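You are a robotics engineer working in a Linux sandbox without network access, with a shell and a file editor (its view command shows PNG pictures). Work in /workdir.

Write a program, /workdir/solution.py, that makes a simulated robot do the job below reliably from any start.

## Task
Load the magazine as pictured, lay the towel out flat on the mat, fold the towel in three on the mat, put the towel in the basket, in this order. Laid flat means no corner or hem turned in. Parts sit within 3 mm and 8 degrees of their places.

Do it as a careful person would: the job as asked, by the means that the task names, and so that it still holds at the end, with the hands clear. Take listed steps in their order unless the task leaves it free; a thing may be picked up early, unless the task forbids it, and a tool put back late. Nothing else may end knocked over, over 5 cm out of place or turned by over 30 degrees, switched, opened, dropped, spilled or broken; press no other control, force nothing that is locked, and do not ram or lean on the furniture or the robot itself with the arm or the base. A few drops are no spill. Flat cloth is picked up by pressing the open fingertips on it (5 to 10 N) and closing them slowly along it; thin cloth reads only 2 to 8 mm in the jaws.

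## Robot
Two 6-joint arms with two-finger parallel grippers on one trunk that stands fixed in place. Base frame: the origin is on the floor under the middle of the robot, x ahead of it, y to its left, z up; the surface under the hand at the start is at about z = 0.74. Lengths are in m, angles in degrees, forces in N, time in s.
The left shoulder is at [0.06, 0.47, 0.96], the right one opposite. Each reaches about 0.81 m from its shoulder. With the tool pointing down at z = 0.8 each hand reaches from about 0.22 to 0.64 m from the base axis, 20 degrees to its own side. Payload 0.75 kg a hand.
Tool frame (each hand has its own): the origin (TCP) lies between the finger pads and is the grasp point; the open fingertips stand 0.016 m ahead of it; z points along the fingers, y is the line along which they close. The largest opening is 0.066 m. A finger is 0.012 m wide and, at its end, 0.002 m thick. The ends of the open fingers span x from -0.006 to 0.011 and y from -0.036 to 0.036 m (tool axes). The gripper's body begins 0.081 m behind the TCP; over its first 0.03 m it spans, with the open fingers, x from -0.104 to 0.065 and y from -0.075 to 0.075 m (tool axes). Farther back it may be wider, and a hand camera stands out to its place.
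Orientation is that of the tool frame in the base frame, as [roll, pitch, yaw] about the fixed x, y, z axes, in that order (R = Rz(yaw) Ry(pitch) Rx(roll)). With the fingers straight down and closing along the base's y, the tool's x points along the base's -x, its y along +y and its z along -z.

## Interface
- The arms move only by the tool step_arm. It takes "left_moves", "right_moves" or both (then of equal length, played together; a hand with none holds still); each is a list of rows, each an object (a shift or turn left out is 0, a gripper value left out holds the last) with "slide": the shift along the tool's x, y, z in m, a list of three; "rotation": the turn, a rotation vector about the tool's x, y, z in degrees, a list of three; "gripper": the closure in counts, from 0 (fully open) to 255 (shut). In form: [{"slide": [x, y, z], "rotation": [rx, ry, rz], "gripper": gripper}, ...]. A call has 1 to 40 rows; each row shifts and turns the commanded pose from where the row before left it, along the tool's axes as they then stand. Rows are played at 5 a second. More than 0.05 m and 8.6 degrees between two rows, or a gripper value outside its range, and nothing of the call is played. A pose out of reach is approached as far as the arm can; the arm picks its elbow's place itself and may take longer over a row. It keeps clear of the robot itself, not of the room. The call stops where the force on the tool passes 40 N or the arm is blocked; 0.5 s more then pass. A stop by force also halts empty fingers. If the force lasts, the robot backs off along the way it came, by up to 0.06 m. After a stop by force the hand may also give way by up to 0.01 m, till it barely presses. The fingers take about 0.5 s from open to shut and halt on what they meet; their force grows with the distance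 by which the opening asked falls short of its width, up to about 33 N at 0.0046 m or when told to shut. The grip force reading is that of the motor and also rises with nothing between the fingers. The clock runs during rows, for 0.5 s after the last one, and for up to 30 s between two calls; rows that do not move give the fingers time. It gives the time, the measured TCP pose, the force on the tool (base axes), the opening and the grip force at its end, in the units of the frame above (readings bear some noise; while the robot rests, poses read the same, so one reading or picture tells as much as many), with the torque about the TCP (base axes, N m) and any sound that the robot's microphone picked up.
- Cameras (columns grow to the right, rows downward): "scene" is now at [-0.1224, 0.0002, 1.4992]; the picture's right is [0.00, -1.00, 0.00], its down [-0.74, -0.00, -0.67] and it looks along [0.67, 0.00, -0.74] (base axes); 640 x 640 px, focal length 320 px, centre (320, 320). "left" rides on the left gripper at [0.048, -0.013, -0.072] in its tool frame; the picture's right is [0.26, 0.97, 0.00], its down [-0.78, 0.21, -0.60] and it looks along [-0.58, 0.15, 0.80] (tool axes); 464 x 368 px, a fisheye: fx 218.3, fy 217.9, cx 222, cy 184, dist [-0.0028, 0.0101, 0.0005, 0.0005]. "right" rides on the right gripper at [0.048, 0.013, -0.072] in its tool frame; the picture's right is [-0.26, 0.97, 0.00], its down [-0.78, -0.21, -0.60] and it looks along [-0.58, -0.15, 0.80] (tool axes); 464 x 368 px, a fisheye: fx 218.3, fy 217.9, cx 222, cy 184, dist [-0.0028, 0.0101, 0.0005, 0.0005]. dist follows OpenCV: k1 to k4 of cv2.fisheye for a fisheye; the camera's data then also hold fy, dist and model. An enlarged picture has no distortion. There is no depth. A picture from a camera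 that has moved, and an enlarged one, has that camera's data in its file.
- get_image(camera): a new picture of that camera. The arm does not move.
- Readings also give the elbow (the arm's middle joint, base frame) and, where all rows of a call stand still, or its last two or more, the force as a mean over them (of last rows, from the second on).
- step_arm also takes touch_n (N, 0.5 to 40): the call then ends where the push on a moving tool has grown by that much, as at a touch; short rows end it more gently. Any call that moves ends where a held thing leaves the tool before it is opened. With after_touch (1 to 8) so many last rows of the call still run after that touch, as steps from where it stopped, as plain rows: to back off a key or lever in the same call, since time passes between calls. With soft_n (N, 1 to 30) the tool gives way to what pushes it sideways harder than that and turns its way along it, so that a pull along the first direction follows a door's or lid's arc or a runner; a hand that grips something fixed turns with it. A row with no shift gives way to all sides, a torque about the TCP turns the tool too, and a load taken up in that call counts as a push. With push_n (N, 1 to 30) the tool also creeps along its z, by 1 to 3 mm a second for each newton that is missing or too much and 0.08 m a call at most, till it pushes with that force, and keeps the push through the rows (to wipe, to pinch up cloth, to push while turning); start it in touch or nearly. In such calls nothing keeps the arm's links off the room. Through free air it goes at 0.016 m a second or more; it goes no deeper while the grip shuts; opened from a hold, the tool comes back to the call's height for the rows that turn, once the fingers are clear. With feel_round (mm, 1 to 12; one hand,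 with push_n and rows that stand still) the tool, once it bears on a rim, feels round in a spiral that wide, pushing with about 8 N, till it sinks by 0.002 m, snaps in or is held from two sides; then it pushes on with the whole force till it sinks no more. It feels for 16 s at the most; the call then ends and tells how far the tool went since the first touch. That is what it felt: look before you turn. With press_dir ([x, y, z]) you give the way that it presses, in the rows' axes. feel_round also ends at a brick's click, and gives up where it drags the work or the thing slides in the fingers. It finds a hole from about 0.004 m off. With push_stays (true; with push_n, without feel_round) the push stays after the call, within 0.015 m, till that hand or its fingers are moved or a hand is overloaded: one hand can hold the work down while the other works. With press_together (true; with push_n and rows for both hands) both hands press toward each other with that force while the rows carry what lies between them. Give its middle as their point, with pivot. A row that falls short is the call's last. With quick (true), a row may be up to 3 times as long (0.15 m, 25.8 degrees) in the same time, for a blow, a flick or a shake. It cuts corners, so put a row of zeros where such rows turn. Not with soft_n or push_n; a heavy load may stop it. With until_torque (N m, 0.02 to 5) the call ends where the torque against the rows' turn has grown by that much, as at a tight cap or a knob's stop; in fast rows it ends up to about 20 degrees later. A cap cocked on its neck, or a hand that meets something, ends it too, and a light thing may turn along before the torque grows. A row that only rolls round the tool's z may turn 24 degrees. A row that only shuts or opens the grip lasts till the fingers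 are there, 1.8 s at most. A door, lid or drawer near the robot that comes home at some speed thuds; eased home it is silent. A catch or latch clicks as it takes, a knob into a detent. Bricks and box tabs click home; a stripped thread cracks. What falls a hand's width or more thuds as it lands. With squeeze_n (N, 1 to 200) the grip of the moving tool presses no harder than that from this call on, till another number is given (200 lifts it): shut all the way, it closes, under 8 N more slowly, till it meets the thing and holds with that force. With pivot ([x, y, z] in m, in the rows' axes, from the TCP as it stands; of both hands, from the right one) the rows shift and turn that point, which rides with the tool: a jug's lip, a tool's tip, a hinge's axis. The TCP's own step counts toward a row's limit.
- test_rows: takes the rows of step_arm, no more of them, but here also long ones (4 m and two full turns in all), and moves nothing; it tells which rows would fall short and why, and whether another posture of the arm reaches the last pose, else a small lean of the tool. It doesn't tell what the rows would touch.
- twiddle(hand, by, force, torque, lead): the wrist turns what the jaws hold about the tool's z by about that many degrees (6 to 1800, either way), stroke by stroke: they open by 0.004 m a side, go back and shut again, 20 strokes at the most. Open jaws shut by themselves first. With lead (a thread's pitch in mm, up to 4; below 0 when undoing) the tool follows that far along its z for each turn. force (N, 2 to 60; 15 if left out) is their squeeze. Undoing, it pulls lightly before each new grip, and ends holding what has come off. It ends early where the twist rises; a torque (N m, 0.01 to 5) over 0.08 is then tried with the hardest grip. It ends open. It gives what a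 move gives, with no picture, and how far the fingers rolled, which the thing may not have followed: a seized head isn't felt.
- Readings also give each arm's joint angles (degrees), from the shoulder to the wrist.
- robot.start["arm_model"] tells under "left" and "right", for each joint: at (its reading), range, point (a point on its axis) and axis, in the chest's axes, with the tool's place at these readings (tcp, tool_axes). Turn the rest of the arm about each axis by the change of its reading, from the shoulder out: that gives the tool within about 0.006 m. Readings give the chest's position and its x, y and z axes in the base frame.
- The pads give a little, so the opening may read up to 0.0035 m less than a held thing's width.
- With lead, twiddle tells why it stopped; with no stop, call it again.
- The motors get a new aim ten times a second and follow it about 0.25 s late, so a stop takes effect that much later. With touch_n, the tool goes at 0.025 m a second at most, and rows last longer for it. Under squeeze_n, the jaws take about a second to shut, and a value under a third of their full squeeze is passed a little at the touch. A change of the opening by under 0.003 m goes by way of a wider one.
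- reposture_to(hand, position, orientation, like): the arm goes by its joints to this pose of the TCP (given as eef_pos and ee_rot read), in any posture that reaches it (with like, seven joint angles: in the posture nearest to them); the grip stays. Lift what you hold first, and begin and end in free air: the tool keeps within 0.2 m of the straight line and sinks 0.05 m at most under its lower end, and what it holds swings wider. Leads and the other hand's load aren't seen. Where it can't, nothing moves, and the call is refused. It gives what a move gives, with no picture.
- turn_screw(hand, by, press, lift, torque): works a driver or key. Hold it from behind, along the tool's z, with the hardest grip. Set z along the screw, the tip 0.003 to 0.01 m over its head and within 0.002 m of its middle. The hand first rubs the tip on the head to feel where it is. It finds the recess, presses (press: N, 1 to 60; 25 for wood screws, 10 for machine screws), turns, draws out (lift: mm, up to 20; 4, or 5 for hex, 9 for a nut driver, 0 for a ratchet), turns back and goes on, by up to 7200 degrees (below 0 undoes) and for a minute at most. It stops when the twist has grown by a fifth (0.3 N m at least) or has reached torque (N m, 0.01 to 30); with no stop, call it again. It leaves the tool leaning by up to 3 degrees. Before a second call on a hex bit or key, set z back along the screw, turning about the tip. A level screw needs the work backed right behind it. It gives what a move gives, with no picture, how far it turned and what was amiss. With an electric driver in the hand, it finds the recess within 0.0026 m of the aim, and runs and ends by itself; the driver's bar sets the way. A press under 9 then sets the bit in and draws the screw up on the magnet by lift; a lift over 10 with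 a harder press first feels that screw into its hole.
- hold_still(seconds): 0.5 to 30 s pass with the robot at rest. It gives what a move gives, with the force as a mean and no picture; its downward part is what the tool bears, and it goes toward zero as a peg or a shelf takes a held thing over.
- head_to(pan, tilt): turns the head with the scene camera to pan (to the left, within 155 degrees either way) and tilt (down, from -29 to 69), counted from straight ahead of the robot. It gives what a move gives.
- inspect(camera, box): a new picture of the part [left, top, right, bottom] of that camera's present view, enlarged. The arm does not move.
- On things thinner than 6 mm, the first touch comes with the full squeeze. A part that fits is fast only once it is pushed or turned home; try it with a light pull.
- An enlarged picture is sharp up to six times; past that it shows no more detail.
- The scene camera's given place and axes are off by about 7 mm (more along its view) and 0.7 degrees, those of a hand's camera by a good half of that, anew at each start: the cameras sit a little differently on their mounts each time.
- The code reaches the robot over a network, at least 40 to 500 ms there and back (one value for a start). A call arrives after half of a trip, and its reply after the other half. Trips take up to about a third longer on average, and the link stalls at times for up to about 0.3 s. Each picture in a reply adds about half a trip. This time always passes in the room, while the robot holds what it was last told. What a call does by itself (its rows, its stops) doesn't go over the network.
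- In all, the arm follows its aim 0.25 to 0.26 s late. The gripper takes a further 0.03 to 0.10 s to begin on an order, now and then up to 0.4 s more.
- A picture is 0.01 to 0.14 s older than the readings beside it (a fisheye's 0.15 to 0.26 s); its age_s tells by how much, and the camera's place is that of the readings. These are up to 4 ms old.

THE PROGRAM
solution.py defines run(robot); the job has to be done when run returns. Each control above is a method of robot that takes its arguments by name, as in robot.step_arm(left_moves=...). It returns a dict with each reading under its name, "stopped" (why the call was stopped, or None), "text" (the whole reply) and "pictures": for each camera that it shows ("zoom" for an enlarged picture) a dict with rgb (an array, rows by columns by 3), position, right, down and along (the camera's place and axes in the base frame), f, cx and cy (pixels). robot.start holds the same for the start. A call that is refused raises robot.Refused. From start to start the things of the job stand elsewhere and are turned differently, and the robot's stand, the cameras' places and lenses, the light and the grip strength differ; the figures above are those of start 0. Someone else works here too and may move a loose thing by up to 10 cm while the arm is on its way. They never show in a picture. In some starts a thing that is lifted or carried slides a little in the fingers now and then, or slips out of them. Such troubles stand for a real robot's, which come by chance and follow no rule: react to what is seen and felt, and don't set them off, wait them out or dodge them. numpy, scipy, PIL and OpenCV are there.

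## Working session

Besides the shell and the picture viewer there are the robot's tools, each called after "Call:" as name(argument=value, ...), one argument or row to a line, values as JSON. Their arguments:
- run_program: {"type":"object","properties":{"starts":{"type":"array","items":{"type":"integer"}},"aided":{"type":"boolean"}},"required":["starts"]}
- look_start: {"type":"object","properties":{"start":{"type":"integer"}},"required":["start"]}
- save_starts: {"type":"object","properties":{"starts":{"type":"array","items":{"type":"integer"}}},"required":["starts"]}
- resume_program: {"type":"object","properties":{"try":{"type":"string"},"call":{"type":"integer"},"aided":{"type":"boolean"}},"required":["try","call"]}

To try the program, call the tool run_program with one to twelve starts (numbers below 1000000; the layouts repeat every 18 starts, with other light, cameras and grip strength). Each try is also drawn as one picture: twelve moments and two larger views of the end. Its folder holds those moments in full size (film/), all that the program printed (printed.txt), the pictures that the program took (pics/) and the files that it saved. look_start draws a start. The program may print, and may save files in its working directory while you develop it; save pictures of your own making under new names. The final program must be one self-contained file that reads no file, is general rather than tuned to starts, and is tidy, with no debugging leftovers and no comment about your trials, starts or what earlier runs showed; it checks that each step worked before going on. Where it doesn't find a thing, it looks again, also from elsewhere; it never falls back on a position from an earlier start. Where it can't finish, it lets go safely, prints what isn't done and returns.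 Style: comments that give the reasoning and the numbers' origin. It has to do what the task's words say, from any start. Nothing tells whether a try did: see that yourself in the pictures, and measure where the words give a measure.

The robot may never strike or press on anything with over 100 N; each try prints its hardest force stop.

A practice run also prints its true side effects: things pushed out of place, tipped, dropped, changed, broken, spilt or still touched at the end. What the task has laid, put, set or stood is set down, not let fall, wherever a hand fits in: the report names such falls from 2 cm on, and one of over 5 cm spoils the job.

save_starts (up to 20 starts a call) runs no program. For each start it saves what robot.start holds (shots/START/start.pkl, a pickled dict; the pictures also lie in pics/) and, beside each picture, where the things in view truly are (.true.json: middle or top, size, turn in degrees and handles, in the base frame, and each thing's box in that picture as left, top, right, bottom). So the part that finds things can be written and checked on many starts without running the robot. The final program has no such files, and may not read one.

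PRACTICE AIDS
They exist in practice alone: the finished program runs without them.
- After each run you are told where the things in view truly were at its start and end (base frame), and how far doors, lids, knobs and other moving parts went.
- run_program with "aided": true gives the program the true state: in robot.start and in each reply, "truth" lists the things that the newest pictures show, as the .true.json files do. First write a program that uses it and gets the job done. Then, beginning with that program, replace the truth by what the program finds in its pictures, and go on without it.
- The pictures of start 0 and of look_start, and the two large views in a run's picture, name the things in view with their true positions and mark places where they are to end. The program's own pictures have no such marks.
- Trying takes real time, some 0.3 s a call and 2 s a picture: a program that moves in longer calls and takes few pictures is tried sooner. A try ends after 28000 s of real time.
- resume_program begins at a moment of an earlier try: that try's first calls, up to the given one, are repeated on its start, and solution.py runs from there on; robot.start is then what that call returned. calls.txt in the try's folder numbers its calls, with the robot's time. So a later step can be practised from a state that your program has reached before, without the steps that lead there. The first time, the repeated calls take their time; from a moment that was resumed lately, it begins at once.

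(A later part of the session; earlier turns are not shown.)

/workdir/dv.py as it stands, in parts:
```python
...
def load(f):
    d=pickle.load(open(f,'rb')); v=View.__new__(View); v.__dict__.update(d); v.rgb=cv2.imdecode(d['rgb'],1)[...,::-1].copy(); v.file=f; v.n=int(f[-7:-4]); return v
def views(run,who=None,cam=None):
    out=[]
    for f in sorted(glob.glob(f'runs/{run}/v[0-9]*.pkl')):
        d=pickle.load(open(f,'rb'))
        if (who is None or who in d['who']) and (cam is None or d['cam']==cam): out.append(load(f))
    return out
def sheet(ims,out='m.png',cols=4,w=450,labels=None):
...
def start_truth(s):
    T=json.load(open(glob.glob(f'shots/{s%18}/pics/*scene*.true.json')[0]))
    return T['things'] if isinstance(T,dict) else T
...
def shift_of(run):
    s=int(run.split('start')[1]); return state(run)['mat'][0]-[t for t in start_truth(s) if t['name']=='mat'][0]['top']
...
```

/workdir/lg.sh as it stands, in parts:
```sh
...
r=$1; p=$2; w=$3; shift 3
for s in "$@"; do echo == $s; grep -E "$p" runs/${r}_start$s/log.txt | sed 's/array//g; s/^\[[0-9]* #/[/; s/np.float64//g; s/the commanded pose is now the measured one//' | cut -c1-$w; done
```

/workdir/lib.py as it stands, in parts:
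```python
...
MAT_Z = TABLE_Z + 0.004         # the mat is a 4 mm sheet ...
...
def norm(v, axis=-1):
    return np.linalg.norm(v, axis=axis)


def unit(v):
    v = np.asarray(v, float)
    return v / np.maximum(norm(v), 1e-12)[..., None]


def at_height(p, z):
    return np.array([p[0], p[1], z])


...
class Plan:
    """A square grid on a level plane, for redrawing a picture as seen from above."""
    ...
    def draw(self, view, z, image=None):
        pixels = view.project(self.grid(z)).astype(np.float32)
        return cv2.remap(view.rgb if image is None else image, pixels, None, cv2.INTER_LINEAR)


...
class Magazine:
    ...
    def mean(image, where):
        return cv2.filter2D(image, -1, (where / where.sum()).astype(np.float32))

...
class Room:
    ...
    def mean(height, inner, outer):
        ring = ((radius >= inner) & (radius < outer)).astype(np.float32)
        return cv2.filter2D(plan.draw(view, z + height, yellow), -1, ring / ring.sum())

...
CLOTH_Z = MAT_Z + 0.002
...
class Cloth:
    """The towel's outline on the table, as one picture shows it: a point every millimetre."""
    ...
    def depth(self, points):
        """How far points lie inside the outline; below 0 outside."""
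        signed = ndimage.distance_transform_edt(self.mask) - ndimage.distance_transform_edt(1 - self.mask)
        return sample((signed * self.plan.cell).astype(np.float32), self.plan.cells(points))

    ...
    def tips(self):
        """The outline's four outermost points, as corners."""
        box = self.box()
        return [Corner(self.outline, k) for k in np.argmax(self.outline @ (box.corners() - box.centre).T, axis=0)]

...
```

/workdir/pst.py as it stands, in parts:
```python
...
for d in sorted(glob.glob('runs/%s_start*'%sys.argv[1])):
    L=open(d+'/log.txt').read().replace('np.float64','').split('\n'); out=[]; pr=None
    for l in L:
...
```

View /workdir/m.png

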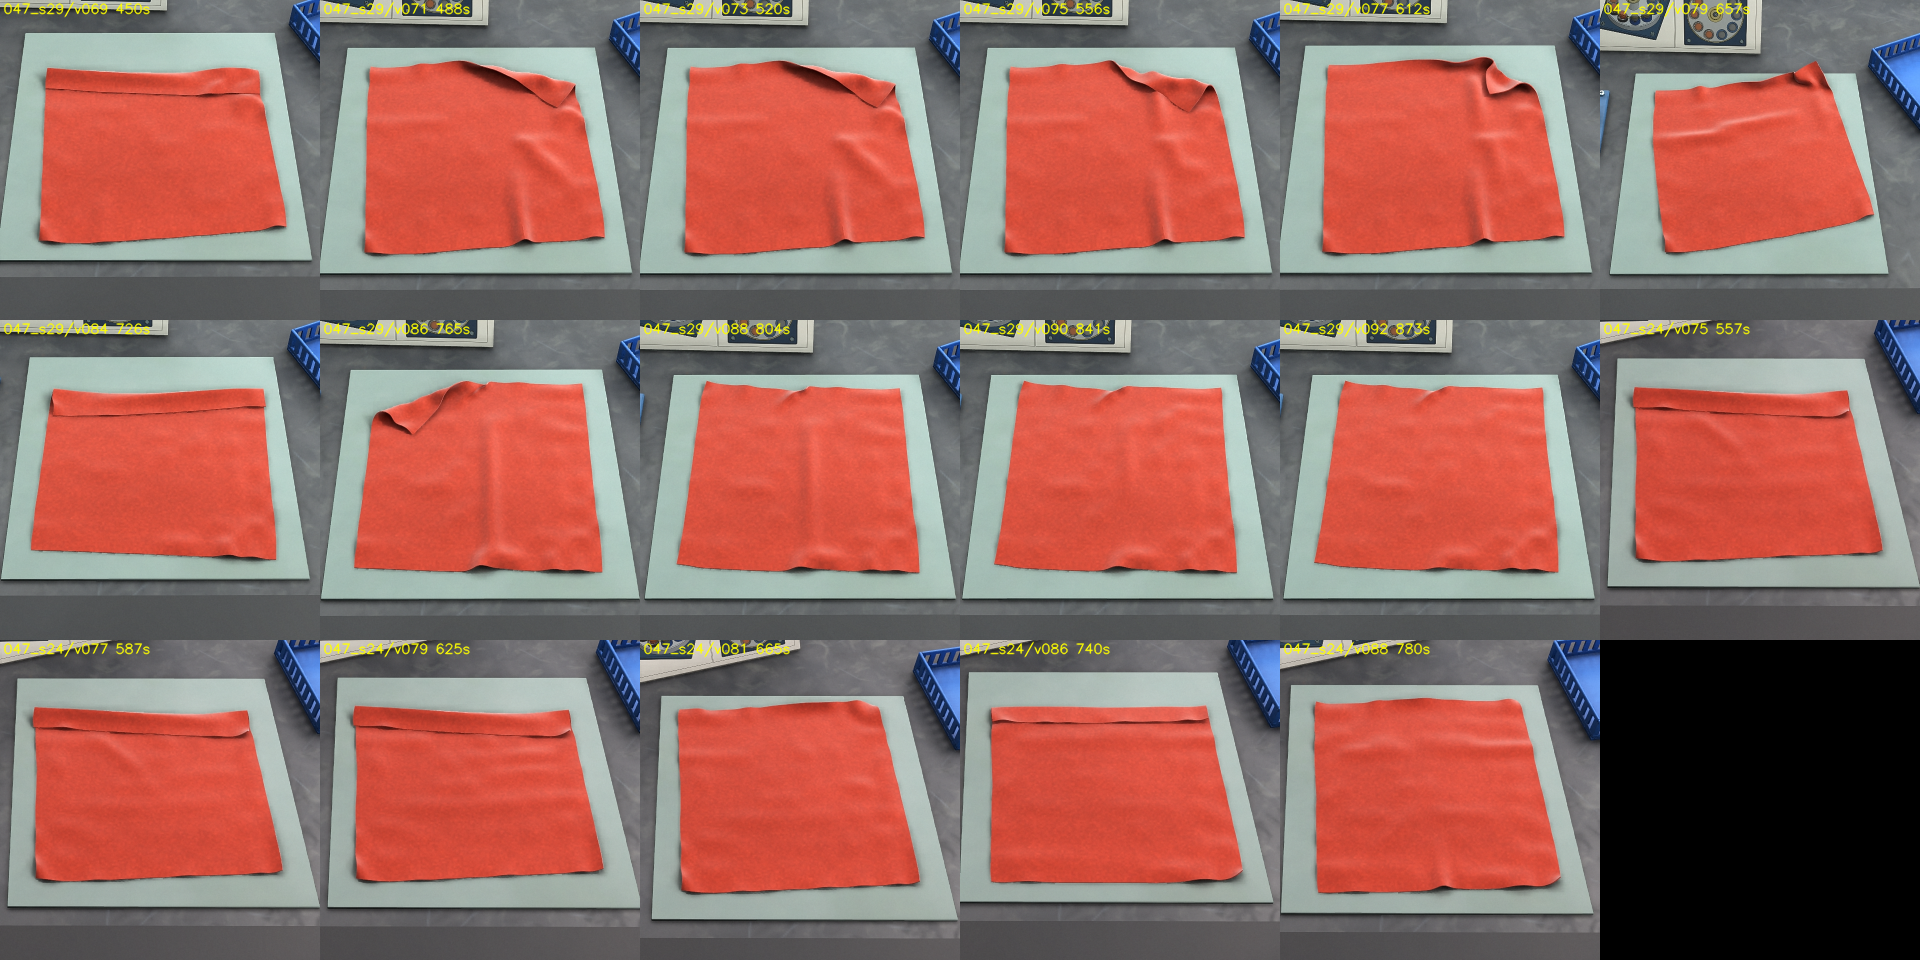

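```bash
cd /workdir && f(){ sed -n "/$2/,/$3/p" runs/047_start$1/log.txt | grep -E "STEP|TROUBLE|see|stopped|reach|POST" | grep -v hanging | sed 's/array//g; s/np.float64//g; s/^\[[0-9]* #/[/; s/ [0-9]*\/[0-9]*//g; s/box \[[^]]*\]//; s/([0-9,-]*) //g; s/hand out of reach, approached as far as the arm can//' | cut -c1-${4:-150}; }; echo 34; f 34 "#289 v84" "xxxx"; python3 - <<'EOF'
from dv import *
V=[v for v in views('047_start34','see') if v.who[-1]=='enlarge']
sheet(V,cols=6,w=320)
EOF
```

```text
34
[289 v84] see area 0.35  [190.7 218.7] 39 96° d0.05 | 149° d1.18 | 118° d0.65 | 98° d0.52 | 82° d0.56 | 87° d-0.03
[289 v84] STEP open_out
[306 v87] see area 0.50  [192.7 384.4] -17 113° d0.40 | 85° d-0.05 | 122° d0.45 | 148° d0.96 | 14° d1.15
[330 v91] see area 0.54  [298.  298.3] 44 125° d0.36 | 139° d0.52 | 91° d0.17 | 151° d1.14 | 39° d1.12
[357 v95] see area 0.89  [271.5 297.8] -2 87° | 88° | 90° | 88° flat False out -13
[357 v95] STEP turn_out
[374 v97] see area 0.94  [306.1 295.7] -2 109° | 95° | 91° | 86° flat False out -13
[374 v97] STEP turn_out
[391 v99] see area 0.98  [305.2 294.9] -3 151° | 95° | 90° | 88° flat False out -13
[391 v99] STEP smooth
[411 v101] see area 0.98  [304.  295.4] -2 155° | 88° | 90° | 89° flat False out -13
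[411 v101] STEP smooth
[411 v101] STEP lay_again
[451 v106] see area 0.87  [272.2 303.5] -1 85° | 84° | 90° | 113° flat False out -25
[451 v106] STEP turn_out
[468 v108] see area 0.86  [276.7 293.9] 0 87° | 90° | 92° | 123° flat False out -30
[468 v108] STEP turn_out
[485 v110] see area 0.91  [316.3 291.4] 1 90° | 68° | 91° | 122° flat False out 13
[485 v110] STEP lay_again
[524 v115] see area 0.89  [276.  300.7] 0 61° | 88° | 84° | 89° flat False out -22
[524 v115] STEP turn_out
[540 v117] see area 0.92  [308.2 293.9] 3 75° | 92° | 84° | 90° flat False out -23
[540 v117] STEP turn_out
[557 v119] see area 0.96  [310.1 294.4] 3 111° | 91° | 84° | 91° flat False out -19
[557 v119] STEP smooth
[576 v121] see area 0.98  [307.8 293.1] 2 111° | 89° | 83° | 92° flat False out -22
[576 v121] STEP smooth
[594 v123] see area 0.98  [307.5 293.8] 2 116° | 88° | 84° | 92° flat False out -22
[594 v123] STEP lay_again
[634 v128] see area 0.87  [271.9 304.4] 0 89° | 87° | 90° | 111° flat False out -22
[634 v128] STEP turn_out
[650 v130] see area 0.93  [305.2 294.2] 2 88° | 98° | 90° | 109° flat False out -16
[650 v130] STEP turn_out
[667 v132] see area 0.99  [311.5 291.2] 3 89° | 83° | 91° | 112° flat False out -1
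[667 v132] STEP smooth
[685 v134] see area 1.00  [312.2 297.2] 3 87° | 79° | 91° | 115° flat False out 1
[685 v134] STEP smooth
[685 v134] STEP lay_again
```

View /workdir/m.png

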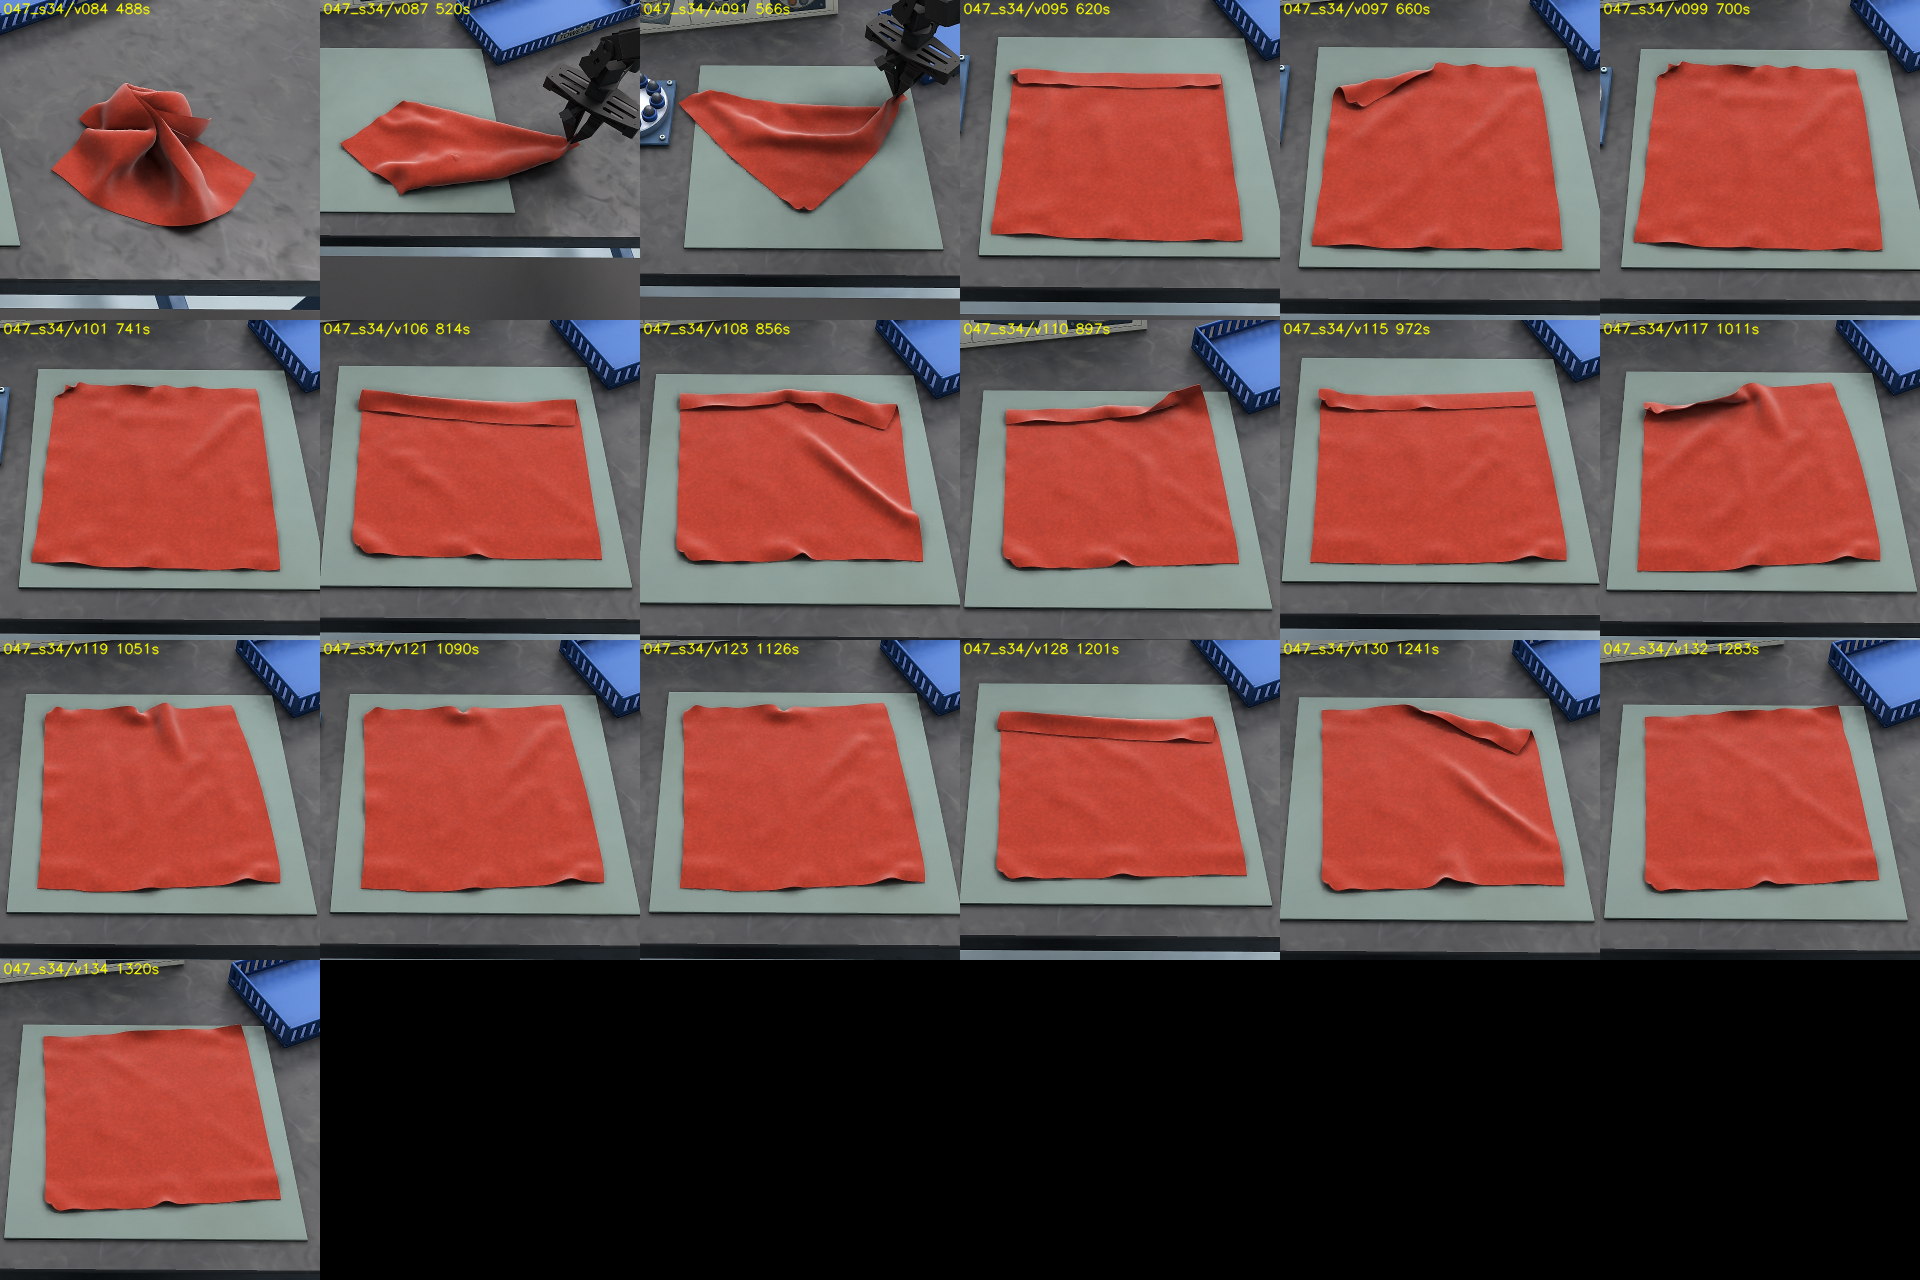

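```bash
cd /workdir && sed -n '/#357 v95/,$p' runs/047_start34/log.txt | grep -E "  truth" | sed 's/^\[[0-9]* #[0-9]* /[/' | uniq -f1 | cut -c1-120
```

```text
[v95]  truth [[302, 89, 1], [295, -206, 2], [533, -209, 10], [547, 68, 16]] 0.89
[v97]  truth [[302, 88, 1], [299, -203, 2], [593, -205, 1], [516, 42, 14]] 0.92
[v99]  truth [[308, 89, 1], [299, -203, 2], [593, -205, 1], [589, 58, 16]] 0.96
[v99]  truth [[308, 89, 1], [299, -203, 2], [594, -211, 1], [590, 60, 12]] 0.97
[v106]  truth [[546, 69, 1], [517, -223, 3], [311, -228, 1], [322, 57, 11]] 0.87
[v108]  truth [[562, 65, 4], [529, -205, 2], [329, -224, 1], [334, 50, 11]] 0.86
[v110]  truth [[563, 65, 3], [613, -209, 34], [335, -228, 1], [334, 50, 11]] 0.89
[v115]  truth [[298, 70, 1], [303, -224, 1], [540, -219, 4], [536, 63, 17]] 0.89
[v117]  truth [[299, 67, 1], [315, -221, 1], [612, -195, 1], [543, 61, 22]] 0.91
[v119]  truth [[306, 68, 1], [315, -221, 1], [612, -195, 1], [592, 65, 1]] 0.96
[v119]  truth [[306, 68, 1], [315, -220, 1], [612, -204, 1], [594, 71, 1]] 0.98
[v121]  truth [[306, 68, 1], [315, -220, 1], [612, -207, 1], [594, 71, 1]] 0.98
[v128]  truth [[542, 71, 2], [519, -221, 3], [313, -234, 1], [311, 52, 10]] 0.86
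[v130]  truth [[604, 68, 2], [523, -198, 2], [320, -230, 1], [316, 47, 10]] 0.93
[v132]  truth [[604, 68, 2], [619, -215, 16], [329, -232, 1], [316, 47, 10]] 0.98
[v132]  truth [[605, 70, 3], [620, -219, 16], [330, -234, 1], [317, 47, 10]] 0.99
[v134]  truth [[605, 70, 3], [619, -219, 17], [330, -234, 1], [317, 47, 10]] 0.99
```

```bash
cd /workdir && cat > t34.py <<'EOF'
from dv import *
import os
def gap(tip):
    L=[]
    for side in tip.sides:
        P=side[25:80,:2]; m=P.mean(0); L.append((m,np.linalg.svd(P-m,full_matrices=False)[2][0]))
    t=np.linalg.lstsq(np.array([L[0][1],-L[1][1]]).T,L[1][0]-L[0][0],rcond=None)[0]; X=L[0][0]+t[0]*L[0][1]
    return X
rows=[];crops=[];labs=[]
for run in sorted(os.listdir('runs')):
    if run[:3] not in('041','047'): continue
    sh=shift_of(run); last=None
    for v in views(run,'see'):
        if v.who[-1]!='enlarge' or not v.truth: continue
        T=[t for t in v.truth if t['name']=='towel']
        if not T or T[0]['lies_open']<0.94: continue
        C=np.array(T[0]['own_corners'])+sh
        cl=Cloth(v,at_height(C.mean(0),CLOTH_Z),0.22)
        for tip in cl.tips():
            k=norm(C-tip.point).argmin()
            if last is not None and norm(C[k]-last[k])<0.003: continue
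            X=gap(tip); g=-cl.depth(at_height(X,CLOTH_Z)[None])[0]
            e=(C[k,:2]-X)@unit(cl.centre[:2]-X)
            sides=[norm((C[k]-C[(k+d)%4])[:2]) for d in(1,-1)]
            rows.append([g*1e3,tip.angle,e*1e3,(C[k,2]-MAT_Z)*1e3,*np.sort(sides)*1e3,T[0]['lies_open']*100])
            P=Plan(tip.point,0.04,0.0005); crops.append(np.rot90(P.draw(v,CLOTH_Z))[:,::-1]); labs.append('%.0f %d e%.0f z%.0f'%tuple(rows[-1][:4]))
        last=C
rows=np.array(rows); o=np.argsort(-rows[:,0])[:50]
print(len(rows)); sheet([crops[i] for i in o],cols=10,w=170,labels=[labs[i] for i in o])
print(rows[rows[:,0]<rows[o[-1],0]].max(0))
EOF
python3 t34.py
```

```text
75
[  1.1562  93.9707  11.9237  17.     296.     298.1359 100.    ]
```

View /workdir/m.png

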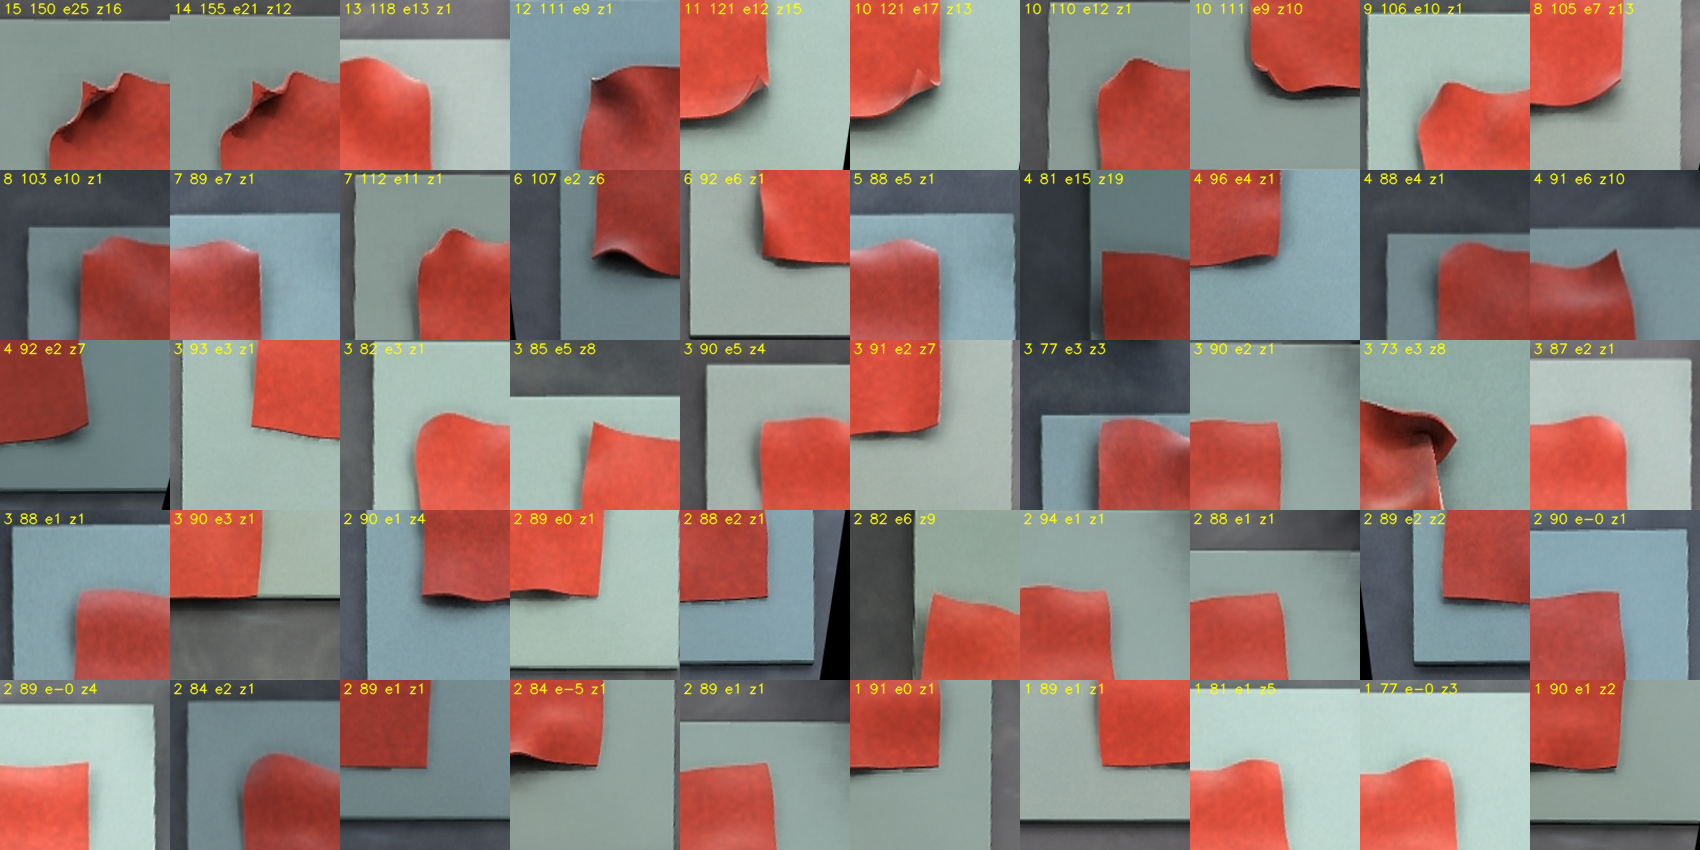

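```bash
cd /workdir && cat > t35.py <<'EOF'
from dv import *
import os,sys
for run in sorted(os.listdir('runs')):
    if run[:3] not in sys.argv[1:]: continue
    S=start_truth(int(run.split('start')[1])); pos=lambda t:np.array(t.get('middle',t.get('top',t.get('centre'))))
    seen=set(); 
    for f in sorted(glob.glob(f'runs/{run}/v[0-9]*.pkl')):
        d=pickle.load(open(f,'rb'))
        for t in d['truth'] or []:
            if 'tip' in t['name'] or 'cover' in t['name'] or t['name'] in('basket','mat','leaflet'):
                p=pos(t); same=[pos(x)[:2] for x in S if x['name']==t['name']]
                if not same: continue
                e=norm(np.array(same)-p[:2]).min()
                if e>0.006 and (p[2]<0.7535 or t['name'] in('basket','mat')) and (t['name'],*p.round(2)) not in seen:
                    seen.add((t['name'],*p.round(2))); print(run,f[-8:-4],d['who'][-4:-2],t['name'],p,round(e,3))
EOF
python3 t35.py 014 015 047 | head -30; grep -l "left the tool\|slid" runs/*/log.txt | tr '\n' ' '; grep -h "slid\|thud\|sound" runs/04*/log.txt runs/015*/log.txt| cut -c1-160 | sort | uniq -c | sort -rn | head
```

```text
014_start3 v025 ['run', 'main'] plain weld tip [0.372 0.331 0.751] 0.083
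047_start33 v001 ['calibrate', 'calibrate'] plain weld tip [0.668 0.287 0.751] 0.212
runs/017_start0/log.txt runs/017_start11/log.txt runs/017_start12/log.txt runs/017_start2/log.txt runs/017_start5/log.txt runs/017_start8/log.txt runs/018_start5/log.txt runs/034_start2/log.txt runs/034_start4/log.txt runs/034_start5/log.txt runs/035_start1/log.txt runs/035_start11/log.txt runs/035_start12/log.txt runs/035_start4/log.txt 
```

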